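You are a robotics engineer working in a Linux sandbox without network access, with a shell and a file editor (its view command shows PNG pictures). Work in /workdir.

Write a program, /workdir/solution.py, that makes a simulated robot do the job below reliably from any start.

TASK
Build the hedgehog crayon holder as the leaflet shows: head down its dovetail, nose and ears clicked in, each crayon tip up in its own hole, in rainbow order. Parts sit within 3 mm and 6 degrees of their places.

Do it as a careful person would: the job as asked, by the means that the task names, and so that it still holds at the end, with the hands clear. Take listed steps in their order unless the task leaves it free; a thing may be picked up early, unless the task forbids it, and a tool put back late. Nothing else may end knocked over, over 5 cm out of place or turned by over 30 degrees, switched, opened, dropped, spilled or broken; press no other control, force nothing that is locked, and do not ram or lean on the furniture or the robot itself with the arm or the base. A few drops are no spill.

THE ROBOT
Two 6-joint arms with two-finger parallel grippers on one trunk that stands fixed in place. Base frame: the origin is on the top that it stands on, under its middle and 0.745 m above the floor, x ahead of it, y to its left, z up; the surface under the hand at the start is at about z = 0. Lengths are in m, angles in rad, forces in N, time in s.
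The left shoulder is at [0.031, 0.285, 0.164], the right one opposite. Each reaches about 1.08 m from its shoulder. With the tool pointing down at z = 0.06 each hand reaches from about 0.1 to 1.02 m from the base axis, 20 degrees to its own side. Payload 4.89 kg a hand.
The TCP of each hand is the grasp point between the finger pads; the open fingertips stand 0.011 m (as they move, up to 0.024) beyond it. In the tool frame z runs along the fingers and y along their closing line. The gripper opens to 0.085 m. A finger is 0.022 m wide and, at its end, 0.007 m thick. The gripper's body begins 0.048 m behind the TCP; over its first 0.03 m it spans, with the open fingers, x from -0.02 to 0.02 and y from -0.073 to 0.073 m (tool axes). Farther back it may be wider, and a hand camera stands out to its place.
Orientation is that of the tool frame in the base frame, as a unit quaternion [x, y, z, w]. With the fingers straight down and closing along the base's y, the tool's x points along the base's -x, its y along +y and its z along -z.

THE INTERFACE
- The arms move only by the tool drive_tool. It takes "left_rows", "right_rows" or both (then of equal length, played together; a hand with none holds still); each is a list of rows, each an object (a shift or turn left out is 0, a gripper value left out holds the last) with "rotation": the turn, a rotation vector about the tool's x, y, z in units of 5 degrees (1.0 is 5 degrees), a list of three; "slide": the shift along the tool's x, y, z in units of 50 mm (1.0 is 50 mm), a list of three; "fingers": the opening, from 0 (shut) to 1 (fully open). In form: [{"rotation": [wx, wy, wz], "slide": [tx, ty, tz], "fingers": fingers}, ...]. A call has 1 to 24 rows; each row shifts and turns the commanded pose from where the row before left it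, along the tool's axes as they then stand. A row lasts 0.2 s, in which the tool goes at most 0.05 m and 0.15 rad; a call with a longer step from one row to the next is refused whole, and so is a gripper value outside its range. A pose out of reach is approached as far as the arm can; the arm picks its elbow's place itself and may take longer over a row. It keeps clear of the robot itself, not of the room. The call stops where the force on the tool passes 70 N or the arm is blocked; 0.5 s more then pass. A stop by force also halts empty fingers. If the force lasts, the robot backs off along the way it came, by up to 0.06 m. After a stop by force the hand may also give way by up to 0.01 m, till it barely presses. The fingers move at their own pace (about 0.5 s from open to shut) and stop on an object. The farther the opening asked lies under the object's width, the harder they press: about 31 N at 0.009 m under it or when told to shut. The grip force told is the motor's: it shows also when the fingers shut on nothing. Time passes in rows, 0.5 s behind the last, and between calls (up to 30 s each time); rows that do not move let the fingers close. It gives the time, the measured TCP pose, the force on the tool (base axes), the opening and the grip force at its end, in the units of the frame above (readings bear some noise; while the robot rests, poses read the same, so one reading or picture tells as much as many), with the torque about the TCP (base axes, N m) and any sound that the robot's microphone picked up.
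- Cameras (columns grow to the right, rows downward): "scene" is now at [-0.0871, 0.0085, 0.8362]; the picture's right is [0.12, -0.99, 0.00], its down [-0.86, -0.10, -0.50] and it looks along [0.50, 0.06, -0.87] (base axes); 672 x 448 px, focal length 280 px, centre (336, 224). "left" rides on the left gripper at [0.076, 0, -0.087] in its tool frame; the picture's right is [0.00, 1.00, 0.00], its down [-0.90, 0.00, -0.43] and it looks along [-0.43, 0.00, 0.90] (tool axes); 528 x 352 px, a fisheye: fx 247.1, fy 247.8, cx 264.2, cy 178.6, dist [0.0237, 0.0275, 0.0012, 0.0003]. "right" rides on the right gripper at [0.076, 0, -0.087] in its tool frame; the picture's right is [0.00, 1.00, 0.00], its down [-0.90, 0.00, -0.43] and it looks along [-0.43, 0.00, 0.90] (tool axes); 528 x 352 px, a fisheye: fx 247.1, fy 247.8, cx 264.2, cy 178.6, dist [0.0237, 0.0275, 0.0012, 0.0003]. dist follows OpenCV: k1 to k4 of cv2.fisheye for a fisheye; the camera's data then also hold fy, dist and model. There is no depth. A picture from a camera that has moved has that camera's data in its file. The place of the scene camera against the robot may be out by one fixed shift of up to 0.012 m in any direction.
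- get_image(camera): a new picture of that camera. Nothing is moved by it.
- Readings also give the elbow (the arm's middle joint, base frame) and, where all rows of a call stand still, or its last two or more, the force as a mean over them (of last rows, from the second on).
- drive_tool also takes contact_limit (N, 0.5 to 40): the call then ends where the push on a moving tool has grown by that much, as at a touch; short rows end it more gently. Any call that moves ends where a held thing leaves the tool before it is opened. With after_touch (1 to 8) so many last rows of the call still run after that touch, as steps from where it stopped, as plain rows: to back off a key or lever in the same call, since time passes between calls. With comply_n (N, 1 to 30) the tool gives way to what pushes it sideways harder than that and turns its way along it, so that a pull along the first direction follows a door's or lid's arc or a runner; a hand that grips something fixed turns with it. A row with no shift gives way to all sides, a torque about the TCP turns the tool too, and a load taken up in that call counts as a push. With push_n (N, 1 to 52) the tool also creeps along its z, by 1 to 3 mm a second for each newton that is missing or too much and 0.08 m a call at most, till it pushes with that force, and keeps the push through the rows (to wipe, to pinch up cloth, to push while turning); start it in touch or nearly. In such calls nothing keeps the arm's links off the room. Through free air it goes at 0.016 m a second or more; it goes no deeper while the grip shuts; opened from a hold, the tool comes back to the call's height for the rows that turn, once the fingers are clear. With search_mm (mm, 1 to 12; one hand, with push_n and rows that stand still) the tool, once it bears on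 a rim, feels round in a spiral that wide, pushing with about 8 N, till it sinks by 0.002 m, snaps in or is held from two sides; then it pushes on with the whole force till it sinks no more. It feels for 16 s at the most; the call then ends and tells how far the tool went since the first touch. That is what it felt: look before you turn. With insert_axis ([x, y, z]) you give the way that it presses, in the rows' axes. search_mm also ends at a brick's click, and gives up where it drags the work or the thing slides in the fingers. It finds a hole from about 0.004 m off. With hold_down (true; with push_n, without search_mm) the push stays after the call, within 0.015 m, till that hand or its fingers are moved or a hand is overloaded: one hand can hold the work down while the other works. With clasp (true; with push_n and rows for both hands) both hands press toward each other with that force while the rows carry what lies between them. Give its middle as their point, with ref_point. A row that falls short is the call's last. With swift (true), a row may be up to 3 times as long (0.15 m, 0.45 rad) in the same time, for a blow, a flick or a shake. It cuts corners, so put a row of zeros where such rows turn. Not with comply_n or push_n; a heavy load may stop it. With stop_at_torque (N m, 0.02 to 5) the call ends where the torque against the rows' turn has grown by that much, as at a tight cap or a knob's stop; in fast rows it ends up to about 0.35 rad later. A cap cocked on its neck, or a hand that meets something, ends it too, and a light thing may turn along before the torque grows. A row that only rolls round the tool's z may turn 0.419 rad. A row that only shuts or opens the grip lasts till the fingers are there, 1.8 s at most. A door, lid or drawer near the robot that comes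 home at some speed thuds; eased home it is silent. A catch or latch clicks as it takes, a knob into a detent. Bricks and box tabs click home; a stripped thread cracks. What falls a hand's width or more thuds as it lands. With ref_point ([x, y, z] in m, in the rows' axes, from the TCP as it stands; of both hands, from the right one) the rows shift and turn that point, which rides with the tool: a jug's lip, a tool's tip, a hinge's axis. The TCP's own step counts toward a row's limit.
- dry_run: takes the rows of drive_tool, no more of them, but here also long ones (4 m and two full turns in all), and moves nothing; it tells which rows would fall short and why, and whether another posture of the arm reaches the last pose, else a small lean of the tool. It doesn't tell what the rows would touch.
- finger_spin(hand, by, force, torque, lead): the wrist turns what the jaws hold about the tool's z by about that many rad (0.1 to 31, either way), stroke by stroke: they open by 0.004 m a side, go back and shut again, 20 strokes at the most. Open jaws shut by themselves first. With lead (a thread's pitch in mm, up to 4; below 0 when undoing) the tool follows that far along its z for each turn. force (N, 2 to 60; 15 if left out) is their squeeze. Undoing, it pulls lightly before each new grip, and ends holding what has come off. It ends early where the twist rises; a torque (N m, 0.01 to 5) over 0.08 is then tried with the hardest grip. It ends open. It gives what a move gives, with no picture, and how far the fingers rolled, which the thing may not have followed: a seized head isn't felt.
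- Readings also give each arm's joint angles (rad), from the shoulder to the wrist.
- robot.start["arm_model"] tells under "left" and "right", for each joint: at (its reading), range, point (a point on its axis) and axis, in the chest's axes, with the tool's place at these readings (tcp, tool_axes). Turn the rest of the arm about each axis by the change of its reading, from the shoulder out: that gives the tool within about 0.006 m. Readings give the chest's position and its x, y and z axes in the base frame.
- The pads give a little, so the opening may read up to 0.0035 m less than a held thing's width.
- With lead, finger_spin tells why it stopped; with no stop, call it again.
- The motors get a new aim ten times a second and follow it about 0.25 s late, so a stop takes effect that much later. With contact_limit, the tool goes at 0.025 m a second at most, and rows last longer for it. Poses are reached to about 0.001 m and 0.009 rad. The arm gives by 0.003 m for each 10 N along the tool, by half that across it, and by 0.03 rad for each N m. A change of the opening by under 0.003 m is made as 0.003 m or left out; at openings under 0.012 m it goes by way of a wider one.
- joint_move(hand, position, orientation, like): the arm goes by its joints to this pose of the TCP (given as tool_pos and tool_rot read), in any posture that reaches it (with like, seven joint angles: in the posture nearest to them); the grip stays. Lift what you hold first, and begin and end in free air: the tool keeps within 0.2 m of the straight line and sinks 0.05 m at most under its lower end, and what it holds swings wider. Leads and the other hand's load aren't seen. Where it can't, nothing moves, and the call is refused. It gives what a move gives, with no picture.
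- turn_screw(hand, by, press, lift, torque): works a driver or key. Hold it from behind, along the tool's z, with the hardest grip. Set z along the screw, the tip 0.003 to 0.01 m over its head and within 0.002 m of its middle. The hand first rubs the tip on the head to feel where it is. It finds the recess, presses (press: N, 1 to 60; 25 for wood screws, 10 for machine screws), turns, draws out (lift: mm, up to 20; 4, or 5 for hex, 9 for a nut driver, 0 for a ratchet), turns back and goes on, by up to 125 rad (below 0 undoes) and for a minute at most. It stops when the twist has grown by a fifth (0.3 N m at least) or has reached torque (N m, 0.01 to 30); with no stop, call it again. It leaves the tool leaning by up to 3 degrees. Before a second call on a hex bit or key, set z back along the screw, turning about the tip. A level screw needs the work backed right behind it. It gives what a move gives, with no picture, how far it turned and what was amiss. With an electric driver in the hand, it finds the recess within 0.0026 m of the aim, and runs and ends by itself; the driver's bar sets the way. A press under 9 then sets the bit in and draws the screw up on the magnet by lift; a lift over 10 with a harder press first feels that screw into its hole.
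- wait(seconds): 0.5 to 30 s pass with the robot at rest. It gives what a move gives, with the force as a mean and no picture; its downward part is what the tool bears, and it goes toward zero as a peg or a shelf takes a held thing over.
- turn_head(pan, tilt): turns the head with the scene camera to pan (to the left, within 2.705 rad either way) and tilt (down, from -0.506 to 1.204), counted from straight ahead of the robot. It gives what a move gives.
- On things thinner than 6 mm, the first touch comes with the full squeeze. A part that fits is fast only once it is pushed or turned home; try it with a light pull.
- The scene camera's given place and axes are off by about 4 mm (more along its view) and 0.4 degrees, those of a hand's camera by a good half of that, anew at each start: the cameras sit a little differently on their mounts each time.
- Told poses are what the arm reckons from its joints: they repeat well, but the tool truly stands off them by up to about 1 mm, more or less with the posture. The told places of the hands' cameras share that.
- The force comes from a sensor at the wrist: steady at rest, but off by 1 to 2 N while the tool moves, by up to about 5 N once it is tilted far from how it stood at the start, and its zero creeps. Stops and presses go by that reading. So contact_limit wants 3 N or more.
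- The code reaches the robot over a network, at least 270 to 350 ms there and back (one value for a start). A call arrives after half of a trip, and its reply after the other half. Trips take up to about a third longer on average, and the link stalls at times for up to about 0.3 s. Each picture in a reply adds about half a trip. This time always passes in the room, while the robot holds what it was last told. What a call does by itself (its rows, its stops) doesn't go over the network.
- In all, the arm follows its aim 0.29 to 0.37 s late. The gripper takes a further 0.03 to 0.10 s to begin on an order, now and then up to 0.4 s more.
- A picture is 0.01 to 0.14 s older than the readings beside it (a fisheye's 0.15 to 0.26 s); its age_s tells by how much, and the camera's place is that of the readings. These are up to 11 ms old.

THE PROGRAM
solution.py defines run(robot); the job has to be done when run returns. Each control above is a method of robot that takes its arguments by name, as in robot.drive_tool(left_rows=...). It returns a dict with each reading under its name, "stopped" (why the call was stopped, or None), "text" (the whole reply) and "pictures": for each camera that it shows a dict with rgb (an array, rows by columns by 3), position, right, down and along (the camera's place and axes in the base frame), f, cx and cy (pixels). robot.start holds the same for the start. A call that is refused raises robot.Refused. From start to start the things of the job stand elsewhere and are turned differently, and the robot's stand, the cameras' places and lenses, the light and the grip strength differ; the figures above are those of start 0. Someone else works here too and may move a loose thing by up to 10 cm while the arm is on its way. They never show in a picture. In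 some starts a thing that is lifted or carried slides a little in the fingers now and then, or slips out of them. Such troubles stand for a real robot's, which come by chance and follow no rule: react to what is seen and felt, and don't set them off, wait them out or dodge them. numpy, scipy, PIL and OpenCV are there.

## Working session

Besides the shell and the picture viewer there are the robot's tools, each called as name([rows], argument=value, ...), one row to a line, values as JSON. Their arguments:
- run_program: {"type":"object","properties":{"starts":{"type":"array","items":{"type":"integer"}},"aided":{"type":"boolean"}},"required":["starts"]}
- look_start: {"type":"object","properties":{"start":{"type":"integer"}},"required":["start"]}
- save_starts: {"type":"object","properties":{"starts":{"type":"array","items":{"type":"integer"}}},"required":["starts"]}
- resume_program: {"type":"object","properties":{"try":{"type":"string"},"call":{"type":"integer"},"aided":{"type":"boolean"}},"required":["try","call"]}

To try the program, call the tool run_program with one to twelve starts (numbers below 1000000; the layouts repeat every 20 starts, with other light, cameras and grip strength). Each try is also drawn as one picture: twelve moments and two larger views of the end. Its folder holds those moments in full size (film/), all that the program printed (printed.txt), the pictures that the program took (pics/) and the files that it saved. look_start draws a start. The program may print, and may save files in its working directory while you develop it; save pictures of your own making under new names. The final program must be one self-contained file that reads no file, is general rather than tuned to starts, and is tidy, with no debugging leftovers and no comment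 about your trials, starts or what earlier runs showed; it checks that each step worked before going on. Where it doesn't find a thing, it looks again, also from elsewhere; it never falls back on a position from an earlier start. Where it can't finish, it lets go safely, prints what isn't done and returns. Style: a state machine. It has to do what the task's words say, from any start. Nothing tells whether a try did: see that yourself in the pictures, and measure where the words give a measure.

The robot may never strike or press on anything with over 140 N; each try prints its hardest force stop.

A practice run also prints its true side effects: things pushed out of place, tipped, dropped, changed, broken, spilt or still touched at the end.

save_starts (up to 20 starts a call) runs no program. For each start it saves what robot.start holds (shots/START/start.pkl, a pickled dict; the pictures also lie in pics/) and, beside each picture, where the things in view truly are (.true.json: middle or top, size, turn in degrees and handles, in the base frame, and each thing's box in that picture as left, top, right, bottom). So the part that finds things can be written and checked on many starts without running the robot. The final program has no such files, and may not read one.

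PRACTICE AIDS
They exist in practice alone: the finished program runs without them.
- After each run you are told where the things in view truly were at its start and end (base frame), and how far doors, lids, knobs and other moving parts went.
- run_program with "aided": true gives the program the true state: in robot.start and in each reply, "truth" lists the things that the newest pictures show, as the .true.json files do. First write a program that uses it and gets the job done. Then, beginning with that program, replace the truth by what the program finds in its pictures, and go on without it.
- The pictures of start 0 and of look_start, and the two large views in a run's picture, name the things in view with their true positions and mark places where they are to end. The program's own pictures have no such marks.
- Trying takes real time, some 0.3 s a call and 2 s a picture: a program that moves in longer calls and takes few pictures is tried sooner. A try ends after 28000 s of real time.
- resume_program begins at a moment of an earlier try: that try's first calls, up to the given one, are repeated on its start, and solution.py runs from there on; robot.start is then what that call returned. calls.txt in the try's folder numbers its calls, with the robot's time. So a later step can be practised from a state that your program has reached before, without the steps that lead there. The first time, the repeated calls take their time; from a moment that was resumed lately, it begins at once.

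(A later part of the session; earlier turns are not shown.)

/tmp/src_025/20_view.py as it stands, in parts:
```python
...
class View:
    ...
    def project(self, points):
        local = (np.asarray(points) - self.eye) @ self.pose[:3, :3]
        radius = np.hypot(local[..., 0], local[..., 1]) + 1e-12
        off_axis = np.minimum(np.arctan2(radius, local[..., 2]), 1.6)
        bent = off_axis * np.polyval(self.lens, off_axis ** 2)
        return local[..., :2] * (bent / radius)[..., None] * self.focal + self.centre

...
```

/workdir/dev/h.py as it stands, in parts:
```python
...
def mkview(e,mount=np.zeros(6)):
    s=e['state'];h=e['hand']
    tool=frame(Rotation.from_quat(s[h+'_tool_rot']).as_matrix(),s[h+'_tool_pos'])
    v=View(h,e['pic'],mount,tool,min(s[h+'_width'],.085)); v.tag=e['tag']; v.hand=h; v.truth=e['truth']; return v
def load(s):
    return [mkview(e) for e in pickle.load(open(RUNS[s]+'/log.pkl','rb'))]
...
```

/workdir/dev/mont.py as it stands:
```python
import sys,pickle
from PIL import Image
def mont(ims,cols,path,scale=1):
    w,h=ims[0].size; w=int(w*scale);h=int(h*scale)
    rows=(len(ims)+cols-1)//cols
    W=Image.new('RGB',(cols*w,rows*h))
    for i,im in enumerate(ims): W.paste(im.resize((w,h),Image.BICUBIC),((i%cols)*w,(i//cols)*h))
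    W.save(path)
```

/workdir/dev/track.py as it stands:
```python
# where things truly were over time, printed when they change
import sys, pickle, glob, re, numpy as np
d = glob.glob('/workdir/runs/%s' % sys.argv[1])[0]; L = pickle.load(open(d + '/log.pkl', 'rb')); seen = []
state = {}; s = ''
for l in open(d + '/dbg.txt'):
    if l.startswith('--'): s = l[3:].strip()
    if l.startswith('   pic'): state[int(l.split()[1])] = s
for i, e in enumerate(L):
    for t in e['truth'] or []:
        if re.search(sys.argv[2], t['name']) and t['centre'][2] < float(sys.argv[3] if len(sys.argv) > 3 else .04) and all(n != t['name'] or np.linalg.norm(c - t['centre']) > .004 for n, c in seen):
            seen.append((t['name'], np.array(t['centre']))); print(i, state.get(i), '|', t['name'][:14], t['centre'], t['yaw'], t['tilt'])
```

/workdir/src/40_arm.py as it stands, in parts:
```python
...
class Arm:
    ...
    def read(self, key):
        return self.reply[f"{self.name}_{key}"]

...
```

run_program(starts=[27,23,20,26,29,31,34,36,37,38], aided=true)

```text
start 27: the program ran to its end; ended at 929 s after 435 calls; force stops 0; side effects: none; picture: runs/026_start27/film.png
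truly, at the start (base frame, m): hedgehog head middle [0.387, 0.179, 0.029], turned 122.0 degrees; red jumbo crayon middle [0.41, -0.202, 0.053], turned -90.0 degrees; orange jumbo crayon middle [0.31, -0.248, 0.053], turned -90.0 degrees; yellow jumbo crayon middle [0.41, -0.294, 0.053], turned -90.0 degrees; green jumbo crayon middle [0.31, -0.156, 0.053], turned -90.0 degrees; teal jumbo crayon middle [0.31, -0.294, 0.053], turned -90.0 degrees; blue jumbo crayon middle [0.41, -0.248, 0.053], turned -90.0 degrees; purple jumbo crayon middle [0.31, -0.202, 0.053], turned -90.0 degrees; pink jumbo crayon middle [0.41, -0.156, 0.053], turned -90.0 degrees; hedgehog nose middle [0.351, 0.335, 0.016], turned -76.0 degrees; hedgehog ear middle [0.464, 0.124, 0.016], turned -36.0 degrees; hedgehog ear middle [0.469, 0.038, 0.016], turned -48.0 degrees; hedgehog leaflet middle [0.645, 0.058, 0.133], turned -90.0 degrees
truly, at the end (base frame, m): hedgehog head middle [0.367, 0.072, 0.029], turned -90.0 degrees; red jumbo crayon middle [0.341, 0.017, 0.083], turned -91.0 degrees; orange jumbo crayon middle [0.341, -0.017, 0.085], turned -90.0 degrees; yellow jumbo crayon middle [0.342, -0.05, 0.08], turned -89.0 degrees; green jumbo crayon middle [0.344, -0.082, 0.068], turned -88.0 degrees; teal jumbo crayon middle [0.393, 0.017, 0.083], turned -89.0 degrees; blue jumbo crayon middle [0.393, -0.018, 0.085], turned -92.0 degrees; purple jumbo crayon middle [0.391, -0.051, 0.08], turned -92.0 degrees; pink jumbo crayon middle [0.387, -0.082, 0.068], turned -96.0 degrees; hedgehog nose middle [0.367, 0.099, 0.028], turned 89.0 degrees; hedgehog ear middle [0.354, 0.054, 0.052], turned -28.0 degrees; hedgehog ear middle [0.381, 0.054, 0.052], turned 62.0 degrees
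left ear: it slipped out of the fingers
The hedgehog is built.

start 23: the program ran to its end; ended at 1775 s after 871 calls; force stops 0; side effects: none; picture: runs/026_start23/film.png
truly, at the start (base frame, m): hedgehog head middle [0.397, 0.249, 0.029], turned 168.0 degrees; red jumbo crayon middle [0.36, -0.152, 0.053], turned -90.0 degrees; orange jumbo crayon middle [0.26, -0.198, 0.053], turned -90.0 degrees; yellow jumbo crayon middle [0.36, -0.244, 0.053], turned -90.0 degrees; green jumbo crayon middle [0.26, -0.106, 0.053], turned -90.0 degrees; teal jumbo crayon middle [0.26, -0.244, 0.053], turned -90.0 degrees; blue jumbo crayon middle [0.36, -0.198, 0.053], turned -90.0 degrees; purple jumbo crayon middle [0.26, -0.152, 0.053], turned -90.0 degrees; pink jumbo crayon middle [0.36, -0.106, 0.053], turned -90.0 degrees; hedgehog nose middle [0.308, 0.28, 0.016], turned 13.0 degrees; hedgehog ear middle [0.359, 0.154, 0.016], turned 160.0 degrees; hedgehog ear middle [0.313, 0.231, 0.016], turned 33.0 degrees; hedgehog leaflet middle [0.594, -0.028, 0.133], turned -89.0 degrees
truly, at the end (base frame, m): hedgehog head middle [0.315, 0.119, 0.029], turned -91.0 degrees; red jumbo crayon middle [0.36, -0.152, 0.053], turned -90.0 degrees; orange jumbo crayon middle [0.26, -0.198, 0.053], turned -90.0 degrees; yellow jumbo crayon middle [0.36, -0.244, 0.053], turned -90.0 degrees; green jumbo crayon middle [0.26, -0.106, 0.053], turned -90.0 degrees; teal jumbo crayon middle [0.26, -0.244, 0.053], turned -90.0 degrees; blue jumbo crayon middle [0.36, -0.198, 0.053], turned -90.0 degrees; purple jumbo crayon middle [0.26, -0.152, 0.053], turned -90.0 degrees; pink jumbo crayon middle [0.334, -0.035, 0.068], turned -104.0 degrees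; hedgehog nose middle [0.316, 0.147, 0.028], turned 90.0 degrees; hedgehog ear middle [0.329, 0.102, 0.052], turned -121.0 degrees; hedgehog ear middle [0.302, 0.102, 0.052], turned 89.0 degrees
left ear: it is not seen where it was expected
pink: it does not sit in its place
pink: it is not seen where it was expected
pink: it is not seen where it was expected
pink: it is not seen where it was expected
pink: it is not seen where it was expected
pink: it is not seen where it was expected
pink: it is not seen where it was expected
pink: it is not seen where it was expected
pink: it is not seen where it was expected
pink: it is not seen where it was expected
pink: it is not seen where it was expected
pink: it is not seen where it was expected
Not done: pink, purple, blue, teal, green, yellow, orange, red

start 20: the program ran to its end; ended at 837 s after 384 calls; force stops 0; side effects: none; picture: runs/026_start20/film.png
truly, at the start (base frame, m): hedgehog head middle [0.389, 0.122, 0.029], turned 57.0 degrees; red jumbo crayon middle [0.41, -0.202, 0.053], turned -90.0 degrees; orange jumbo crayon middle [0.31, -0.248, 0.053], turned -90.0 degrees; yellow jumbo crayon middle [0.41, -0.294, 0.053], turned -90.0 degrees; green jumbo crayon middle [0.31, -0.156, 0.053], turned -90.0 degrees; teal jumbo crayon middle [0.31, -0.294, 0.053], turned -90.0 degrees; blue jumbo crayon middle [0.41, -0.248, 0.053], turned -90.0 degrees; purple jumbo crayon middle [0.31, -0.202, 0.053], turned -90.0 degrees; pink jumbo crayon middle [0.41, -0.156, 0.053], turned -90.0 degrees; hedgehog nose middle [0.305, 0.341, 0.016], turned 93.0 degrees; hedgehog ear middle [0.313, 0.114, 0.016], turned 139.0 degrees; hedgehog ear middle [0.48, 0.18, 0.016], turned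 -58.0 degrees; hedgehog leaflet middle [0.638, 0.0, 0.133], turned -89.0 degrees
truly, at the end (base frame, m): hedgehog head middle [0.365, 0.07, 0.029], turned -91.0 degrees; red jumbo crayon middle [0.339, 0.016, 0.083], turned -92.0 degrees; orange jumbo crayon middle [0.338, -0.019, 0.085], turned -91.0 degrees; yellow jumbo crayon middle [0.34, -0.052, 0.08], turned -90.0 degrees; green jumbo crayon middle [0.342, -0.084, 0.068], turned -87.0 degrees; teal jumbo crayon middle [0.39, 0.015, 0.083], turned -90.0 degrees; blue jumbo crayon middle [0.39, -0.019, 0.085], turned -91.0 degrees; purple jumbo crayon middle [0.388, -0.052, 0.08], turned -94.0 degrees; pink jumbo crayon middle [0.385, -0.084, 0.068], turned -96.0 degrees; hedgehog nose middle [0.366, 0.097, 0.028], turned 88.0 degrees; hedgehog ear middle [0.379, 0.052, 0.052], turned 60.0 degrees; hedgehog ear middle [0.352, 0.053, 0.052], turned 119.0 degrees
The hedgehog is built.

start 26: the program ran to its end; ended at 855 s after 404 calls; force stops 0; side effects: none; picture: runs/026_start26/film.png
truly, at the start (base frame, m): hedgehog head middle [0.419, 0.191, 0.029], turned 92.0 degrees; red jumbo crayon middle [0.41, -0.202, 0.053], turned -90.0 degrees; orange jumbo crayon middle [0.31, -0.248, 0.053], turned -90.0 degrees; yellow jumbo crayon middle [0.41, -0.294, 0.053], turned -90.0 degrees; green jumbo crayon middle [0.31, -0.156, 0.053], turned -90.0 degrees; teal jumbo crayon middle [0.31, -0.294, 0.053], turned -90.0 degrees; blue jumbo crayon middle [0.41, -0.248, 0.053], turned -90.0 degrees; purple jumbo crayon middle [0.31, -0.202, 0.053], turned -90.0 degrees; pink jumbo crayon middle [0.41, -0.156, 0.053], turned -90.0 degrees; hedgehog nose middle [0.399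, 0.272, 0.016], turned 148.0 degrees; hedgehog ear middle [0.409, 0.065, 0.016], turned 124.0 degrees; hedgehog ear middle [0.478, -0.001, 0.016], turned -54.0 degrees; hedgehog leaflet middle [0.645, 0.087, 0.133], turned -89.0 degrees; hedgehog body middle [0.365, -0.029, 0.038], turned -90.0 degrees; hedgehog kit board middle [0.345, 0.0, 0.013], turned -90.0 degrees
truly, at the end (base frame, m): hedgehog head middle [0.364, 0.07, 0.029], turned -89.0 degrees; red jumbo crayon middle [0.34, 0.015, 0.083], turned -91.0 degrees; orange jumbo crayon middle [0.34, -0.019, 0.085], turned -89.0 degrees; yellow jumbo crayon middle [0.342, -0.053, 0.08], turned -88.0 degrees; green jumbo crayon middle [0.345, -0.084, 0.068], turned -86.0 degrees; teal jumbo crayon middle [0.391, 0.015, 0.083], turned -87.0 degrees; blue jumbo crayon middle [0.391, -0.019, 0.085], turned -89.0 degrees; purple jumbo crayon middle [0.39, -0.052, 0.08], turned -92.0 degrees; pink jumbo crayon middle [0.388, -0.084, 0.068], turned -94.0 degrees; hedgehog nose middle [0.364, 0.097, 0.028], turned 90.0 degrees; hedgehog ear middle [0.378, 0.053, 0.052], turned 61.0 degrees; hedgehog ear middle [0.351, 0.052, 0.052], turned 121.0 degrees
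The hedgehog is built.

start 29: the program ran to its end; ended at 832 s after 369 calls; force stops 0; side effects: none; picture: runs/026_start29/film.png
truly, at the start (base frame, m): hedgehog head middle [0.401, 0.141, 0.029], turned -125.0 degrees; red jumbo crayon middle [0.41, -0.202, 0.053], turned -90.0 degrees; orange jumbo crayon middle [0.31, -0.248, 0.053], turned -90.0 degrees; yellow jumbo crayon middle [0.41, -0.294, 0.053], turned -90.0 degrees; green jumbo crayon middle [0.31, -0.156, 0.053], turned -90.0 degrees; teal jumbo crayon middle [0.31, -0.294, 0.053], turned -90.0 degrees; blue jumbo crayon middle [0.41, -0.248, 0.053], turned -90.0 degrees; purple jumbo crayon middle [0.31, -0.202, 0.053], turned -90.0 degrees; pink jumbo crayon middle [0.41, -0.156, 0.053], turned -90.0 degrees; hedgehog nose middle [0.328, 0.314, 0.016], turned 179.0 degrees; hedgehog ear middle [0.448, 0.033, 0.016], turned -63.0 degrees; hedgehog ear middle [0.535, 0.082, 0.011], turned -107.0 degrees; hedgehog leaflet middle [0.639, -0.03, 0.133], turned -89.0 degrees; hedgehog body middle [0.365, -0.029, 0.038], turned -90.0 degrees; hedgehog kit board middle [0.345, 0.0, 0.013], turned -90.0 degrees
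truly, at the end (base frame, m): hedgehog head middle [0.366, 0.074, 0.029], turned -89.0 degrees; red jumbo crayon middle [0.341, 0.02, 0.083], turned -91.0 degrees; orange jumbo crayon middle [0.341, -0.015, 0.085], turned -90.0 degrees; yellow jumbo crayon middle [0.343, -0.048, 0.08], turned -89.0 degrees; green jumbo crayon middle [0.345, -0.08, 0.068], turned -87.0 degrees; teal jumbo crayon middle [0.392, 0.02, 0.083], turned -89.0 degrees; blue jumbo crayon middle [0.393, -0.015, 0.085], turned -90.0 degrees; purple jumbo crayon middle [0.391, -0.048, 0.08], turned -92.0 degrees; pink jumbo crayon middle [0.389, -0.079, 0.068], turned -94.0 degrees; hedgehog nose middle [0.366, 0.102, 0.028], turned 91.0 degrees; hedgehog ear middle [0.353, 0.057, 0.052], turned 115.0 degrees; hedgehog ear middle [0.38, 0.057, 0.052], turned -60.0 degrees
The hedgehog is built.

start 31: the program ran to its end; ended at 2017 s after 1061 calls; force stops 0; side effects: none; picture: runs/026_start31/film.png
truly, at the start (base frame, m): hedgehog head middle [0.346, 0.26, 0.029], turned 155.0 degrees; red jumbo crayon middle [0.36, -0.152, 0.053], turned -90.0 degrees; orange jumbo crayon middle [0.26, -0.198, 0.053], turned -90.0 degrees; yellow jumbo crayon middle [0.36, -0.244, 0.053], turned -90.0 degrees; green jumbo crayon middle [0.26, -0.106, 0.053], turned -90.0 degrees; teal jumbo crayon middle [0.26, -0.244, 0.053], turned -90.0 degrees; blue jumbo crayon middle [0.36, -0.198, 0.053], turned -90.0 degrees; purple jumbo crayon middle [0.26, -0.152, 0.053], turned -90.0 degrees; pink jumbo crayon middle [0.36, -0.106, 0.053], turned -90.0 degrees; hedgehog nose middle [0.255, 0.119, 0.016], turned 155.0 degrees; hedgehog ear middle [0.33, 0.13, 0.016],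 turned -11.0 degrees; hedgehog ear middle [0.369, 0.186, 0.016], turned -23.0 degrees; hedgehog leaflet middle [0.585, 0.072, 0.133], turned -88.0 degrees; hedgehog body middle [0.315, 0.021, 0.038], turned -90.0 degrees; hedgehog kit board middle [0.295, 0.05, 0.013], turned -90.0 degrees
truly, at the end (base frame, m): hedgehog head middle [0.316, 0.12, 0.029], turned -91.0 degrees; red jumbo crayon middle [0.36, -0.152, 0.053], turned -90.0 degrees; orange jumbo crayon middle [0.26, -0.198, 0.053], turned -90.0 degrees; yellow jumbo crayon middle [0.36, -0.244, 0.053], turned -90.0 degrees; green jumbo crayon middle [0.26, -0.106, 0.053], turned -90.0 degrees; teal jumbo crayon middle [0.26, -0.244, 0.053], turned -90.0 degrees; blue jumbo crayon middle [0.36, -0.198, 0.053], turned -90.0 degrees; purple jumbo crayon middle [0.26, -0.152, 0.053], turned -90.0 degrees; pink jumbo crayon middle [0.36, -0.106, 0.053], turned -90.0 degrees; hedgehog nose middle [0.316, 0.148, 0.028], turned 60.0 degrees; hedgehog ear middle [0.114, 0.241, 0.007], turned 34.0 degrees; hedgehog ear middle [0.302, 0.103, 0.052], turned 89.0 degrees
left ear: the left ear is not seen where it was expected
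left ear: it slipped out of the fingers
right ear: it is not found
right ear: the fingers did not close on it as planned
right ear: the fingers met something on the way down
right ear: the fingers did not close on it as planned
right ear: it is not found
right ear: it is not found
right ear: it is not found
right ear: it is not found
right ear: it is not found
right ear: it is not found
right ear: it is not found
right ear: it is not found
Not done: right ear, pink, purple, blue, teal, green, yellow, orange, red

start 34: the program ran to its end; ended at 898 s after 398 calls; force stops 0; side effects: none; picture: runs/026_start34/film.png
truly, at the start (base frame, m): hedgehog head middle [0.419, -0.043, 0.029], turned 84.0 degrees; red jumbo crayon middle [0.36, -0.152, 0.053], turned -90.0 degrees; orange jumbo crayon middle [0.26, -0.198, 0.053], turned -90.0 degrees; yellow jumbo crayon middle [0.36, -0.244, 0.053], turned -90.0 degrees; green jumbo crayon middle [0.26, -0.106, 0.053], turned -90.0 degrees; teal jumbo crayon middle [0.26, -0.244, 0.053], turned -90.0 degrees; blue jumbo crayon middle [0.36, -0.198, 0.053], turned -90.0 degrees; purple jumbo crayon middle [0.26, -0.152, 0.053], turned -90.0 degrees; pink jumbo crayon middle [0.36, -0.106, 0.053], turned -90.0 degrees; hedgehog nose middle [0.256, 0.326, 0.016], turned -75.0 degrees; hedgehog ear middle [0.403, 0.227, 0.016], turned 67.0 degrees; hedgehog ear middle [0.427, 0.14, 0.016], turned 86.0 degrees; hedgehog leaflet middle [0.591, 0.114, 0.133], turned -89.0 degrees; hedgehog body middle [0.315, 0.021, 0.038], turned -90.0 degrees
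truly, at the end (base frame, m): hedgehog head middle [0.317, 0.12, 0.029], turned -90.0 degrees; red jumbo crayon middle [0.291, 0.066, 0.083], turned -91.0 degrees; orange jumbo crayon middle [0.29, 0.032, 0.085], turned -90.0 degrees; yellow jumbo crayon middle [0.292, -0.001, 0.08], turned -88.0 degrees; green jumbo crayon middle [0.294, -0.033, 0.069], turned -89.0 degrees; teal jumbo crayon middle [0.343, 0.065, 0.083], turned -89.0 degrees; blue jumbo crayon middle [0.342, 0.031, 0.085], turned -91.0 degrees; purple jumbo crayon middle [0.341, -0.002, 0.08], turned -93.0 degrees; pink jumbo crayon middle [0.337, -0.034, 0.068], turned -92.0 degrees; hedgehog nose middle [0.317, 0.148, 0.028], turned 60.0 degrees; hedgehog ear middle [0.33, 0.103, 0.052], turned 60.0 degrees; hedgehog ear middle [0.303, 0.103, 0.052], turned 93.0 degrees
The hedgehog is built.

start 36: the program ran to its end; ended at 1591 s after 777 calls; force stops 0; side effects: none; picture: runs/026_start36/film.png
truly, at the start (base frame, m): hedgehog head middle [0.435, -0.03, 0.029], turned 92.0 degrees; red jumbo crayon middle [0.36, -0.152, 0.053], turned -90.0 degrees; orange jumbo crayon middle [0.26, -0.198, 0.053], turned -90.0 degrees; yellow jumbo crayon middle [0.36, -0.244, 0.053], turned -90.0 degrees; green jumbo crayon middle [0.26, -0.106, 0.053], turned -90.0 degrees; teal jumbo crayon middle [0.26, -0.244, 0.053], turned -90.0 degrees; blue jumbo crayon middle [0.36, -0.198, 0.053], turned -90.0 degrees; purple jumbo crayon middle [0.26, -0.152, 0.053], turned -90.0 degrees; pink jumbo crayon middle [0.36, -0.106, 0.053], turned -90.0 degrees; hedgehog nose middle [0.441, 0.292, 0.016], turned -176.0 degrees; hedgehog ear middle [0.352, 0.199, 0.016],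 turned -175.0 degrees; hedgehog ear middle [0.327, 0.136, 0.016], turned 91.0 degrees; hedgehog leaflet middle [0.586, 0.081, 0.133], turned -91.0 degrees; hedgehog body middle [0.315, 0.021, 0.038], turned -90.0 degrees
truly, at the end (base frame, m): hedgehog head middle [0.314, 0.122, 0.029], turned -90.0 degrees; red jumbo crayon middle [0.289, 0.067, 0.083], turned -91.0 degrees; orange jumbo crayon middle [0.288, 0.033, 0.085], turned -91.0 degrees; yellow jumbo crayon middle [0.289, 0.0, 0.08], turned -90.0 degrees; green jumbo crayon middle [0.292, -0.032, 0.068], turned -88.0 degrees; teal jumbo crayon middle [0.34, 0.067, 0.083], turned -88.0 degrees; blue jumbo crayon middle [0.34, 0.033, 0.085], turned -91.0 degrees; purple jumbo crayon middle [0.338, -0.001, 0.08], turned -93.0 degrees; pink jumbo crayon middle [0.336, -0.032, 0.068], turned -101.0 degrees; hedgehog nose middle [0.314, 0.149, 0.028], turned 59.0 degrees; hedgehog ear middle [0.301, 0.104, 0.052], turned 90.0 degrees; hedgehog ear middle [0.328, 0.104, 0.052], turned -120.0 degrees
right ear: it is not seen where it was expected
right ear: it slipped out of the fingers
right ear: it is not seen where it was expected
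right ear: it is not found
right ear: it is not seen where it was expected
right ear: it is not seen where it was expected
right ear: it is not seen where it was expected
The hedgehog is built.

start 37: the program ran to its end; ended at 1139 s after 577 calls; force stops 0; side effects: none; picture: runs/026_start37/film.png
truly, at the start (base frame, m): hedgehog head middle [0.374, 0.177, 0.029], turned 75.0 degrees; red jumbo crayon middle [0.41, -0.202, 0.053], turned -90.0 degrees; orange jumbo crayon middle [0.31, -0.248, 0.053], turned -90.0 degrees; yellow jumbo crayon middle [0.41, -0.294, 0.053], turned -90.0 degrees; green jumbo crayon middle [0.31, -0.156, 0.053], turned -90.0 degrees; teal jumbo crayon middle [0.31, -0.294, 0.053], turned -90.0 degrees; blue jumbo crayon middle [0.41, -0.248, 0.053], turned -90.0 degrees; purple jumbo crayon middle [0.31, -0.202, 0.053], turned -90.0 degrees; pink jumbo crayon middle [0.41, -0.156, 0.053], turned -90.0 degrees; hedgehog nose middle [0.381, 0.328, 0.016], turned -89.0 degrees; hedgehog ear middle [0.468, 0.113, 0.016], turned 120.0 degrees; hedgehog ear middle [0.523, 0.159, 0.007], turned -24.0 degrees; hedgehog leaflet middle [0.637, -0.011, 0.133], turned -89.0 degrees; hedgehog body middle [0.365, -0.029, 0.038], turned -90.0 degrees
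truly, at the end (base frame, m): hedgehog head middle [0.365, 0.069, 0.029], turned -90.0 degrees; red jumbo crayon middle [0.41, -0.202, 0.053], turned -90.0 degrees; orange jumbo crayon middle [0.31, -0.248, 0.053], turned -90.0 degrees; yellow jumbo crayon middle [0.41, -0.294, 0.053], turned -90.0 degrees; green jumbo crayon middle [0.31, -0.156, 0.053], turned -90.0 degrees; teal jumbo crayon middle [0.31, -0.294, 0.053], turned -90.0 degrees; blue jumbo crayon middle [0.41, -0.248, 0.053], turned -90.0 degrees; purple jumbo crayon middle [0.31, -0.202, 0.053], turned -90.0 degrees; pink jumbo crayon middle [0.41, -0.156, 0.053], turned -90.0 degrees; hedgehog nose middle [0.366, 0.097, 0.028], turned 89.0 degrees; hedgehog ear middle [0.352, 0.052, 0.052], turned 119.0 degrees; hedgehog ear middle [0.523, 0.159, 0.007], turned -24.0 degrees
right ear: it is not seen where it was expected
right ear: it is not seen where it was expected
right ear: it is not seen where it was expected
right ear: it is not seen where it was expected
right ear: it is not seen where it was expected
right ear: it is not seen where it was expected
right ear: it is not seen where it was expected
right ear: it is not seen where it was expected
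right ear: it is not seen where it was expected
right ear: it is not seen where it was expected
right ear: it is not seen where it was expected
right ear: it is not seen where it was expected
Not done: right ear, pink, purple, blue, teal, green, yellow, orange, red

start 38: the program ran to its end; ended at 1015 s after 447 calls; force stops 0; side effects: none; picture: runs/026_start38/film.png
truly, at the start (base frame, m): hedgehog head middle [0.423, 0.134, 0.029], turned 76.0 degrees; red jumbo crayon middle [0.36, -0.152, 0.053], turned -90.0 degrees; orange jumbo crayon middle [0.26, -0.198, 0.053], turned -90.0 degrees; yellow jumbo crayon middle [0.36, -0.244, 0.053], turned -90.0 degrees; green jumbo crayon middle [0.26, -0.106, 0.053], turned -90.0 degrees; teal jumbo crayon middle [0.26, -0.244, 0.053], turned -90.0 degrees; blue jumbo crayon middle [0.36, -0.198, 0.053], turned -90.0 degrees; purple jumbo crayon middle [0.26, -0.152, 0.053], turned -90.0 degrees; pink jumbo crayon middle [0.36, -0.106, 0.053], turned -90.0 degrees; hedgehog nose middle [0.4, 0.339, 0.016], turned 158.0 degrees; hedgehog ear middle [0.27, -0.075, 0.016], turned 60.0 degrees; hedgehog ear middle [0.439, -0.081, 0.016], turned -180.0 degrees; hedgehog leaflet middle [0.588, 0.078, 0.133], turned -91.0 degrees; hedgehog body middle [0.315, 0.021, 0.038], turned -90.0 degrees; hedgehog kit board middle [0.295, 0.05, 0.013], turned -90.0 degrees
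truly, at the end (base frame, m): hedgehog head middle [0.316, 0.121, 0.029], turned -90.0 degrees; red jumbo crayon middle [0.29, 0.067, 0.083], turned -91.0 degrees; orange jumbo crayon middle [0.29, 0.033, 0.085], turned -89.0 degrees; yellow jumbo crayon middle [0.292, -0.001, 0.08], turned -89.0 degrees; green jumbo crayon middle [0.294, -0.032, 0.068], turned -86.0 degrees; teal jumbo crayon middle [0.342, 0.067, 0.083], turned -45.0 degrees; blue jumbo crayon middle [0.342, 0.032, 0.085], turned -90.0 degrees; purple jumbo crayon middle [0.34, -0.001, 0.08], turned -90.0 degrees; pink jumbo crayon middle [0.337, -0.033, 0.068], turned -95.0 degrees; hedgehog nose middle [0.316, 0.149, 0.028], turned 62.0 degrees; hedgehog ear middle [0.329, 0.104, 0.052], turned 35.0 degrees; hedgehog ear middle [0.302, 0.104, 0.052], turned 91.0 degrees
The hedgehog is built.
```

```bash
cd /workdir; python dev/s.py 026_start23 | cut -c1-420; grep -n -A28 -m1 -- '-- line_up pink' runs/026_start23/dbg.txt | cut -c1-150
```

```text
== 026_start23
  head right 343 #152 | SURVEY CALIBRATE i <left ear: it is not seen where it was expected@#65> SURVEY i SET_ASIDE i l p(-1.8,0.0,-0.6) v
  nose left 474 #211 | i SET_ASIDE i l hand[-0.0, -0.8, 2.14][-0.0, -0.0, -0.0] p(-0.3,0.8,3.9) P20s v
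  left ear left 536 #243 | i l p(-0.1,0.3,6.5) P20s v
  right ear left 613 #278 | i l w9.2>6.9 p(0.3,-0.6,4.4) P20s v
   l p(0.1,0.1,1.7) v <pink: it does not sit in its place@#298> SURVEY i <pink: it is not seen where it was expected@#331> SURVEY i <pink: it is not seen where it was expected@#409> SURVEY i <pink: it is not seen where it was expected@#484> SURVEY i <pink: it is not seen where it was expected@#519> SURVEY i <pink: it is not seen where it was expected@#556> SURVEY i <pink: it is not seen where it was expected@#592> SU
234:-- line_up pink right 643 #289
235-   pic 58 (call 292)
236-  match pink 0.89 col 0.08 [353.8 -59.1 133.7] yaw -59.5 err [ 0.8 -0.1  0.7] T -93.0 27
237-  in hand [-1.17  0.45  1.05] [-0.5  0.4 -0. ]
238-  match body 0.74  [314.6  21.9  38. ] yaw 90.4 err [-0.4  0.9 -0. ] T -90.0 0
239--- insert pink right 647 #292
240-   >> 296 stopped in row 16 (right hand): the force on the tool changed by as much as was asked; the commanded pose now lies on the row's line, as
241-  probe [0. 0.] True [0.1  0.06 1.74] stop 0.0
242--- verify pink right 664 #298
243-   pic 59 (call 299)
244-  match pink 0.78 col 0.16 [333.6 -32.6  68.9] yaw -58.2 err [-0.4  2.4  0.9] T -104.0 29
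245-  seat [-1.5 -3.9  0.6] [-2.4  2.3  0. ]
246-   pic 60 (call 302)
247-  match pink 0.78 col 0.16 [333.8 -33.3  70.3] yaw -56.3 err [-0.2  1.7  2.3] T -104.0 29
248-  seat [-0.1 -4.1  2.1] [-2.5  0.6 -0. ]
249-   pic 61 (call 305)
250-  match pink 0.69 col 0.17 [334.  -35.3  68.4] yaw -56.3 err [ 0.  -0.3  0.4] T -104.0 29
251-  seat [ 2.  -3.9  1.3] [-2.8  1.2 -0. ]
252-!! pink: it does not sit in its place
253--- recover pink right 673 #305
254--- survey pink right 673 #305
255-   pic 62 (call 308)
256-   pic 63 (call 311)
257-   pic 64 (call 314)
258-   pic 65 (call 317)
259-   pic 66 (call 322)
260-   pic 67 (call 325)
261-   pic 68 (call 328)
262-   pic 69 (call 331)
```

```bash
cd /workdir && python dev/ov.py 026_start23 pink 140 3 59 60 61; grep -h -A1 'match pink' runs/026_start{20,26,27,29,34,36,38}/dbg.txt | grep -B1 seat | grep -v '^--' | paste - - | cut -c1-150
```

```text
  match pink 0.80 col 0.07 [384.7 -83.8  68.5] yaw -60.1 err [-1.3  2.2  0.5] T -94.0 29	  seat [-1.3  0.1  0.1] [-0.5  0.5  0. ]
  match pink 0.88 col 0.09 [384.  -83.9  67.9] yaw -62.4 err [-1.   0.1 -0.1] T -96.0 29	  seat [-0.5  0.4  0.3] [-0.5  1.6 -0. ]
  match pink 0.83 col 0.05 [386.3 -82.1  68.6] yaw -62.5 err [-0.7  1.9  0.6] T -94.0 29	  seat [-3.3 -0.2  0.9] [-1.3  4.5  0. ]
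  match pink 0.88 col 0.06 [387.2 -83.3  68.5] yaw -59.9 err [-0.8  0.7  0.5] T -94.0 29	  seat [-0.4  0.1  1.1] [-1.5  1.5  0. ]
  match pink 0.86 col 0.13 [386.  -83.   67.8] yaw -60.7 err [ 0.   1.  -0.2] T -94.0 29	  seat [-0.6  0.4 -0.2] [-0.6  0.5 -0. ]
  match pink 0.85 col 0.04 [387.5 -83.6  67.9] yaw -60.1 err [ 0.5 -1.6 -0.1] T -96.0 29	  seat [1.5 0.3 0.8] [-0.9  0.3 -0. ]
  match pink 0.81 col 0.07 [386.7 -79.   68.4] yaw -59.1 err [-0.3  2.  -0.6] T -93.0 28	  seat [-1.8  0.6  0.4] [-1.5  1.   0. ]
  match pink 0.78 col 0.06 [388.4 -79.7  68. ] yaw -57.7 err [-0.6 -0.7 -0. ] T -94.0 28	  seat [0.8 0.  0.8] [-2.1  0.4  0. ]
  match pink 0.81 col 0.12 [335.5 -32.9  68.4] yaw -60.3 err [-0.5  2.1 -0.6] T -92.0 28	  seat [-0.7 -0.5  0.4] [-0.9  1.1  0. ]
  match pink 0.84 col 0.03 [338.1 -33.9  69.4] yaw -60.4 err [1.1 0.1 1.4] T -92.0 29	  seat [ 0.  -0.1  2.1] [-1.   1.2  0. ]
  match pink 0.83 col 0.01 [338.  -33.8  68.9] yaw -60.2 err [1.  0.2 0.9] T -92.0 29	  seat [ 0.1 -0.3  1.5] [-1.   1.2  0. ]
  match pink 0.82 col 0.01 [334.6 -33.2  67.6] yaw -57.4 err [-1.4  0.8 -0.4] T -95.0 29	  seat [ 0.1  0.7 -0.3] [-1.1 -0.7  0. ]
  match pink 0.87 col 0.02 [336.8 -31.8  68.6] yaw -57.5 err [0.8 0.2 0.6] T -101.0 29	  seat [-0.8 -0.1  1. ] [-2.6  0.7  0. ]
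  match pink 0.85 col 0.03 [336.2 -31.6  68.5] yaw -61.6 err [-0.8  2.4  0.5] T -93.0 29	  seat [-3.   0.1  0.7] [-1.5  3.6  0. ]
  match pink 0.89 col 0.06 [338.1 -32.3  68.6] yaw -60.0 err [1.1 0.7 0.6] T -95.0 29	  seat [ 0.  -0.   0.9] [-0.9  0.7  0. ]
```

View /workdir/v/a.png

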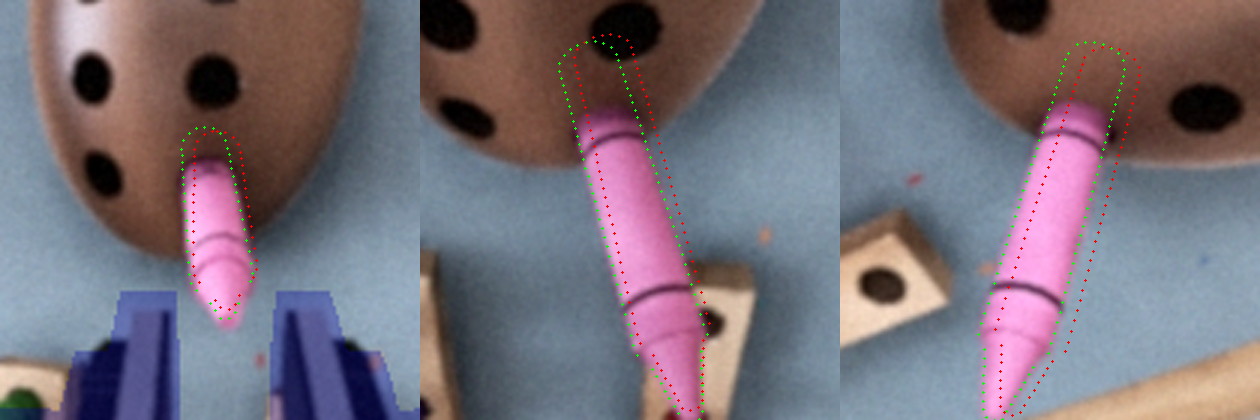

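```bash
cd /workdir && python dev/track.py 026_start23 'body' | tail -8 | cut -c1-120; sed -n 270,296p runs/026_start23/dbg.txt | grep -v '   pic'| cut -c1-130; grep -c rod runs/026_start23/dbg.txt; grep rod runs/026_start23/dbg.txt | head -12
```

```text
0 survey head left 11 #4 | hedgehog body [0.315, 0.021, 0.038] -90.0 0
  rod [ 0.336 -0.031  0.083] [-0.09  0.45  0.89] 0.31
!! pink: it is not seen where it was expected
-- recover pink right 748 #343
-- survey pink right 748 #343
  match body 0.74  [312.3  20.8  38. ] yaw 88.5 err [-0.7  0.8 -0. ] T -92.0 0
  match board 0.55  [308.3  25.8  17.5] yaw 0.0 err [ 13.3 -24.2   4.5] T -90.0 0
  rod [ 0.333 -0.032  0.088] [ 0.16 -0.33 -0.93] 0.39
29
  rod [ 0.335 -0.037  0.076] [-0.11  0.18 -0.98] 0.73
  rod [ 0.336 -0.031  0.083] [-0.09  0.45  0.89] 0.31
  rod [ 0.333 -0.032  0.088] [ 0.16 -0.33 -0.93] 0.39
  rod [ 0.335 -0.038  0.076] [-0.09  0.21 -0.97] 0.73
  rod [ 0.261 -0.106  0.067] [ 0.   -0.01  1.  ] 0.87
  rod [ 0.331 -0.029  0.081] [ 0.25 -0.39 -0.88] 0.35
  rod [ 0.333 -0.032  0.088] [ 0.15 -0.31 -0.94] 0.41
  rod [ 0.336 -0.038  0.076] [-0.07  0.21 -0.98] 0.72
  rod [ 0.26  -0.107  0.066] [ 0.03  0.01 -1.  ] 0.88
  rod [ 0.33  -0.028  0.081] [-0.24  0.4   0.88] 0.36
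  rod [ 0.335 -0.039  0.073] [ 0.15 -0.18  0.97] 0.75
  rod [ 0.335 -0.04   0.079] [0.05 0.02 1.  ] 0.33
```

```bash
cd /workdir && python dev/s.py 026_start37 | cut -c1-300; grep -n -A32 -m1 -- '-- inspect right ear' runs/026_start37/dbg.txt | cut -c1-130
```

```text
== 026_start37
  head left 191 #91 | SURVEY CALIBRATE i l p(-1.4,-1.3,-0.6) v
  nose left 262 #126 | i l p(0.5,0.6,2.7) P20s v
  left ear left 330 #161 | i l p(-0.3,0.1,3.4) P20s v
   i <right ear: it is not seen where it was expected@#161> SURVEY i <right ear: it is not seen where it was expected@#194> SURVEY i <right ear: it is not seen where it was expected@#231> SURVEY i <right ear: it is not seen where it was expected@#268> SURVEY i <right ear: it is not seen where it was
140:-- inspect right ear left 330 #161
141-   pic 35 (call 164)
142-   pic 36 (call 167)
143-  knob [0.526 0.154 0.007] 0.38 0.52 red 0.76
144-!! right ear: it is not seen where it was expected
145--- recover right ear left 340 #167
146--- survey right ear left 340 #167
147-   pic 37 (call 171)
148-   pic 38 (call 174)
149-   pic 39 (call 177)
150-   pic 40 (call 180)
151-   pic 41 (call 185)
152-   pic 42 (call 188)
153-   pic 43 (call 191)
154-   pic 44 (call 194)
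155-  match body 0.88  [364.4 -28.5  38. ] yaw 89.7 err [-0.6  0.5 -0. ] T -90.0 0
156-  match board 0.67  [358.8 -24.6  17.5] yaw 0.0 err [ 13.8 -24.6   4.5] T -90.0 0
157-  knob [0.15  0.325 0.007] 0.33 0.36 red 0.45
158-  knob [0.526 0.156 0.007] 0.32 0.67 red 0.60
159-  knob [0.331 0.163 0.016] 0.22 0.47 red -0.01
160--- choose right ear right 385 #194
161--- plan right ear right 385 #194
162--- inspect right ear right 385 #194
163-   pic 45 (call 200)
164-   pic 46 (call 204)
165-  knob [0.527 0.156 0.007] 0.39 0.53 red 0.44
166-!! right ear: it is not seen where it was expected
167--- recover right ear left 413 #204
168--- survey right ear left 413 #204
169-   pic 47 (call 208)
170-   pic 48 (call 211)
171-   pic 49 (call 214)
172-   pic 50 (call 217)
```

```bash
cd /workdir && cat > dev/crop.py <<'EOF'
# crop.py RUN x y z size scale idx...
exec(open('/workdir/dev/h.py').read())
d = glob.glob('/workdir/runs/%s*' % sys.argv[1])[0]; P = np.array(list(map(float, sys.argv[2:5]))); N = int(sys.argv[5]); S = int(sys.argv[6])
L = pickle.load(open(d + '/log.pkl', 'rb')); ims = []
for i in map(int, sys.argv[7:]):
    e = L[i]; v = mkview(e, e['mount'])
    c = np.clip(v.project(P).round().astype(int) - N // 2, 0, (528 - N, 352 - N))
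    ims.append(cv2.resize(e['pic']['rgb'][c[1]:c[1] + N, c[0]:c[0] + N], None, fx=S, fy=S, interpolation=cv2.INTER_CUBIC))
k = max(1, 1300 // (N * S))
while len(ims) > k and len(ims) % k: ims.append(ims[0] * 0)
cv2.imwrite('/workdir/v/a.png', np.vstack([np.hstack(ims[i:i + k]) for i in range(0, len(ims), k)])[..., ::-1])
EOF
python dev/crop.py 026_start37 0.523 0.159 0.007 80 4 35 36 45 46; python dev/track.py 026_start37 ' ear' | tail -4 | cut -c1-150
```

```text
0 survey head left 10 #4 | hedgehog ear [0.468, 0.113, 0.016] 120.0 90
0 survey head left 10 #4 | hedgehog ear [0.523, 0.159, 0.007] -24.0 90
```

View /workdir/v/a.png

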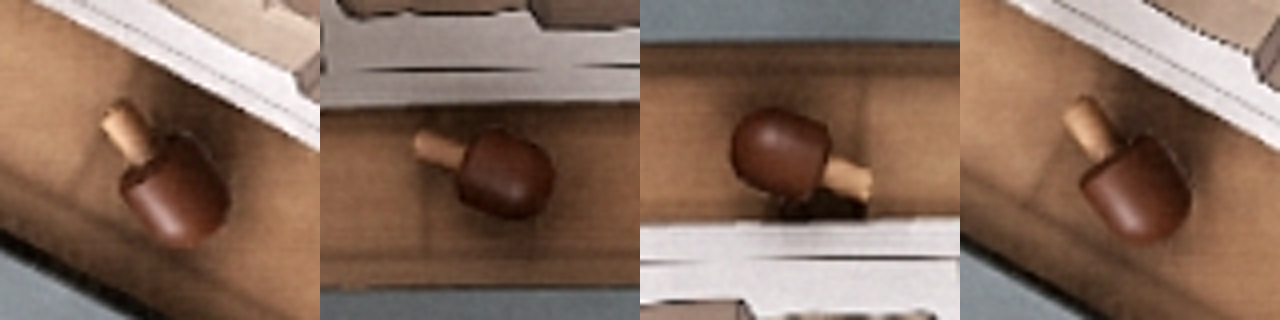

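```bash
cd /workdir && python dev/track.py 026_start36 ' ear' | cut -c1-110; grep -E 'knob|^!!|settle|^-- (inspect|take|set_aside|line_up)|lay|width' runs/026_start36/dbg.txt | awk '/inspect right ear/{f=1} f' | awk '!/knob/ || $(NF-2)>0.45' | head -50 | cut -c1-110
```

```text
0 survey head left 10 #4 | hedgehog ear [0.352, 0.199, 0.016] -175.0 90
0 survey head left 10 #4 | hedgehog ear [0.327, 0.136, 0.016] 91.0 90
21 inspect head left 187 #85 | hedgehog ear [0.403, 0.136, 0.016] -16.0 90
38 inspect left ear left 394 #185 | hedgehog ear [0.348, 0.223, 0.016] -22.0 90
44 inspect right ear left 454 #217 | hedgehog ear [0.422, 0.067, 0.017] -2.0 90
57 survey right ear left 556 #270 | hedgehog ear [0.474, 0.172, 0.008] -51.0 90
140 inspect right ear left 1132 #567 | hedgehog ear [0.413, 0.141, 0.016] 129.0 90
-- inspect right ear left 133 #65
  knob [0.331 0.139 0.016] 0.46 0.77 red 0.54
  settle 0.77 0.77 False [-0.99  0.    0.1 ] [327.9 136.9  16.1]
  settled right ear [327.9 135.9  16.2] yaw 93.0 err [ 0.9 -0.1  0.2] T 91.0 90
-- take right ear left 167 #75
  width 14.4 err [ 0.01 -0.33 -0.12]
-- set_aside right ear left 176 #79
  lay [1 0 0] (1, 0, 0) [0.403 0.137 0.009] 89
-- inspect head left 187 #85
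-- take head left 194 #91
  width 53.6 err [ 0.27 -0.06  0.17]
-- line_up head left 203 #95
-- inspect nose left 235 #110
  knob [0.449 0.292 0.012] 0.36 0.83 red 0.03
  settle 0.83 0.76 True [-1.    0.   -0.05] [442.2 291.7  17.5]
  settled nose [441.4 291.6  16.2] yaw 4.1 err [ 0.4 -0.4  0.2] T -176.0 90
-- take nose left 253 #119
  width 14.4 err [-0.44  0.   -0.42]
-- set_aside nose left 261 #123
  lay [1 0 0] (1, 0, 0) [0.403 0.253 0.009] 90
-- inspect nose left 275 #129
  knob [0.406 0.256 0.016] 0.46 0.77 red 0.00
  settle 0.75 0.76 False [-1.    0.    0.07] [402.8 253.   16.2]
  settled nose [402.9 252.1  16.2] yaw 88.1 err [-0.1  0.1  0.2] T -54.0 90
-- take nose left 286 #138
  width 14.4 err [-0.32  0.01 -0.38]
-- line_up nose left 295 #142
-- inspect left ear left 344 #164
  knob [0.349 0.198 0.016] 0.47 0.81 red 0.51
  settle 0.82 0.77 False [-0.98  0.    0.21] [351.3 198.7  16.3]
  settled left ear [352.3 198.9  16.2] yaw -175.6 err [ 0.3 -0.1  0.2] T -175.0 90
-- take left ear left 364 #174
  width 14.4 err [-0.44 -0.25  0.38]
-- set_aside left ear left 373 #178
  lay [1 0 0] (1, 0, 0) [0.348 0.224 0.009] 90
-- inspect left ear left 394 #185
  knob [0.352 0.227 0.016] 0.47 0.82 red 0.54
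  settle 0.77 0.78 False [-1.    0.    0.06] [348.7 223.4  16.2]
  settled left ear [348.6 222.5  16.2] yaw 89.5 err [ 0.6 -0.5  0.2] T -22.0 90
-- take left ear left 406 #194
  width 14.4 err [0.34 0.17 0.56]
-- line_up left ear left 414 #198
-- inspect right ear left 454 #217
!! right ear: it is not seen where it was expected
  knob [0.424 0.071 0.016] 0.39 0.61 red 0.58
  knob [0.281 0.206 0.016] 0.31 0.60 red -0.02
  knob [0.281 0.228 0.016] 0.27 0.50 red 0.05
-- inspect right ear right 509 #250
  knob [0.425 0.071 0.016] 0.46 0.71 red 0.59
  settle 0.71 0.72 False [-1.    0.   -0.02] [422.9  68.1  16.2]
```

```bash
cd /workdir && python dev/track.py 026_start31 ' ear' | cut -c1-110; grep -E 'knob|^!!|settle|^-- (inspect|take|set_aside|line_up)|lay|width|match right ear' runs/026_start31/dbg.txt | awk '/slipped/{f=1} f' | awk '!/knob/ || $(NF-2)>0.45' | head -64 | cut -c1-120
```

```text
0 survey head left 10 #4 | hedgehog ear [0.33, 0.13, 0.016] -11.0 90
0 survey head left 10 #4 | hedgehog ear [0.369, 0.186, 0.016] -23.0 90
23 approach left ear left 206 #93 | hedgehog ear [0.237, 0.114, 0.017] -101.0 90
52 inspect left ear left 510 #244 | hedgehog ear [0.211, 0.107, 0.017] -30.0 90
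55 survey left ear left 533 #259 | hedgehog ear [0.116, 0.265, 0.008] -92.0 90
66 inspect left ear left 639 #309 | hedgehog ear [0.378, 0.194, 0.016] -21.0 90
86 survey right ear left 831 #410 | hedgehog ear [0.117, 0.237, 0.008] 41.0 90
120 survey right ear left 1079 #537 | hedgehog ear [0.114, 0.241, 0.007] 34.0 90
!! left ear: it slipped out of the fingers
  knob [0.374 0.185 0.016] 0.45 0.85 red 0.59
  knob [0.281 0.205 0.016] 0.35 0.65 red -0.04
  knob [0.131 0.265 0.009] 0.29 0.59 red 0.33
  knob [0.281 0.243 0.016] 0.28 0.52 red -0.03
  knob [0.281 0.255 0.016] 0.26 0.48 red 0.03
-- inspect left ear right 576 #286
  knob [0.374 0.185 0.016] 0.47 0.77 red 0.56
  settle 0.77 0.80 False [-1.    0.   -0.04] [369.9 184.7  16.1]
  settled left ear [369.  185.2  16.2] yaw -22.9 err [-0.  -0.8  0.2] T -24.0 90
-- take left ear left 615 #299
  width 14.4 err [0.04 0.31 0.18]
-- set_aside left ear left 624 #303
  lay [1 0 0] (1, 0, 0) [0.377 0.196 0.009] 90
-- inspect left ear left 639 #309
  knob [0.381 0.198 0.016] 0.47 0.73 red 0.61
  settle 0.67 0.68 False [-1.    0.   -0.02] [378.1 194.6  16.7]
  settled left ear [378.1 193.6  16.2] yaw 86.6 err [ 0.1 -0.4  0.2] T -21.0 90
-- take left ear left 656 #318
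  width 14.4 err [ 0.36 -0.38  0.18]
-- set_aside left ear left 664 #322
  lay [1 0 0] (1, 0, 0) [0.377 0.196 0.009] 90
-- inspect left ear left 675 #328
  knob [0.381 0.197 0.016] 0.47 0.76 red 0.59
  settle 0.73 0.76 False [-1.    0.    0.02] [377.2 194.3  16.5]
  settled left ear [377.2 193.3  16.2] yaw 89.9 err [ 0.2 -0.7  0.2] T -22.0 90
-- take left ear left 687 #337
  width 14.4 err [ 0.04 -0.16  0.3 ]
-- line_up left ear left 695 #341
!! right ear: it is not found
  knob [0.281 0.208 0.016] 0.37 0.58 red -0.01
  knob [0.282 0.226 0.016] 0.33 0.47 red -0.08
  knob [0.131 0.265 0.01 ] 0.30 0.65 red 0.31
-- inspect right ear right 780 #389
  knob [0.123 0.265 0.008] 0.47 0.85 red 0.65
  settle 0.85 0.81 False [-1.    0.    0.06] [116.9 264.2   8.2]
  settled right ear [116.  264.3   7.2] yaw -1.8 err [-0.  -0.7 -0.8] T -92.0 90
  match right ear 0.80  [115.9 264.4   7.2] yaw -1.7 err [-0.1 -0.6 -0.8] T -92.0 90
-- take right ear left 821 #405
  width 0.0 err [-0.64  0.6   0.84]
!! right ear: the fingers did not close on it as planned
  knob [0.281 0.206 0.016] 0.33 0.63 red 0.04
  knob [0.131 0.235 0.009] 0.30 0.58 red 0.31
  knob [0.281 0.24  0.016] 0.26 0.53 red -0.05
  knob [0.281 0.206 0.016] 0.35 0.67 red -0.03
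  knob [0.281 0.22  0.016] 0.34 0.59 red -0.01
  knob [0.131 0.234 0.01 ] 0.32 0.67 red 0.34
-- inspect right ear left 942 #476
  knob [0.124 0.234 0.008] 0.47 0.88 red 0.56
  settle 0.87 0.82 False [-1.    0.    0.07] [118.  235.5   8.2]
  settled right ear [117.3 236.6   7.2] yaw -48.8 err [ 0.3 -0.4 -0.8] T 41.0 90
  match right ear 0.82  [117.7 236.5   7.2] yaw -49.3 err [ 0.7 -0.5 -0.8] T 41.0 90
-- take right ear left 972 #487
!! right ear: the fingers met something on the way down
  knob [0.282 0.206 0.016] 0.34 0.62 red -0.04
  knob [0.131 0.235 0.009] 0.29 0.61 red 0.37
  knob [0.282 0.233 0.016] 0.29 0.53 red -0.02
-- inspect right ear right 1024 #517
  knob [0.124 0.234 0.008] 0.46 0.86 red 0.59
  settle 0.86 0.81 False [-1.    0.    0.06] [117.9 235.6   8.3]
  settled right ear [117.2 236.6   7.2] yaw -49.3 err [ 0.2 -0.4 -0.8] T 41.0 90
  match right ear 0.66  [116.7 236.3   7.2] yaw -48.7 err [-0.3 -0.7 -0.8] T 41.0 90
-- take right ear left 1068 #532
  width 0.0 err [ 0.75  0.56 -5.58]
```

```bash
cd /workdir && grep -n -B6 -A8 'width 0.0' runs/026_start31/dbg.txt | cut -c1-150 | head -40; grep -n -B8 -A2 'met something' runs/026_start31/dbg.txt | cut -c1-150
```

```text
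343--- choose right ear left 812 #401
344--- plan right ear left 812 #401
345--- approach right ear left 821 #404
346-   pic 85 (call 405)
347-  match right ear 0.80  [115.9 264.4   7.2] yaw -1.7 err [-0.1 -0.6 -0.8] T -92.0 90
348--- take right ear left 821 #405
349:  width 0.0 err [-0.64  0.6   0.84]
350-!! right ear: the fingers did not close on it as planned
351--- recover right ear left 828 #408
352--- survey right ear left 831 #410
353-   pic 86 (call 414)
354-   pic 87 (call 417)
355-   pic 88 (call 420)
356-   pic 89 (call 423)
357-   pic 90 (call 428)
--
422--- choose right ear left 1051 #527
423--- plan right ear left 1051 #527
424--- approach right ear left 1068 #531
425-   pic 119 (call 532)
426-  match right ear 0.66  [116.7 236.3   7.2] yaw -48.7 err [-0.3 -0.7 -0.8] T 41.0 90
427--- take right ear left 1068 #532
428:  width 0.0 err [ 0.75  0.56 -5.58]
429-!! right ear: the fingers did not close on it as planned
430--- recover right ear left 1074 #535
431--- survey right ear left 1079 #537
432-   pic 120 (call 541)
433-   pic 121 (call 544)
434-   pic 122 (call 547)
435-   pic 123 (call 550)
436-   pic 124 (call 555)
390-  settled right ear [117.3 236.6   7.2] yaw -48.8 err [ 0.3 -0.4 -0.8] T 41.0 90
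391--- choose right ear left 962 #483
392--- plan right ear left 962 #483
393--- approach right ear left 972 #486
394-   pic 108 (call 487)
395-  match right ear 0.82  [117.7 236.5   7.2] yaw -49.3 err [ 0.7 -0.5 -0.8] T 41.0 90
396--- take right ear left 972 #487
397-   >> 488 stopped in row 14 (left hand): the force on the tool changed by as much as was asked; the commanded pose now lies on the row's line, as 
398:!! right ear: the fingers met something on the way down
399--- recover right ear left 976 #488
400--- survey right ear left 980 #490
```

```bash
cd /workdir && python dev/crop.py 026_start31 0.116 0.25 0.007 210 2 83 84 85 106 108 119
```

```text
(no output)
```

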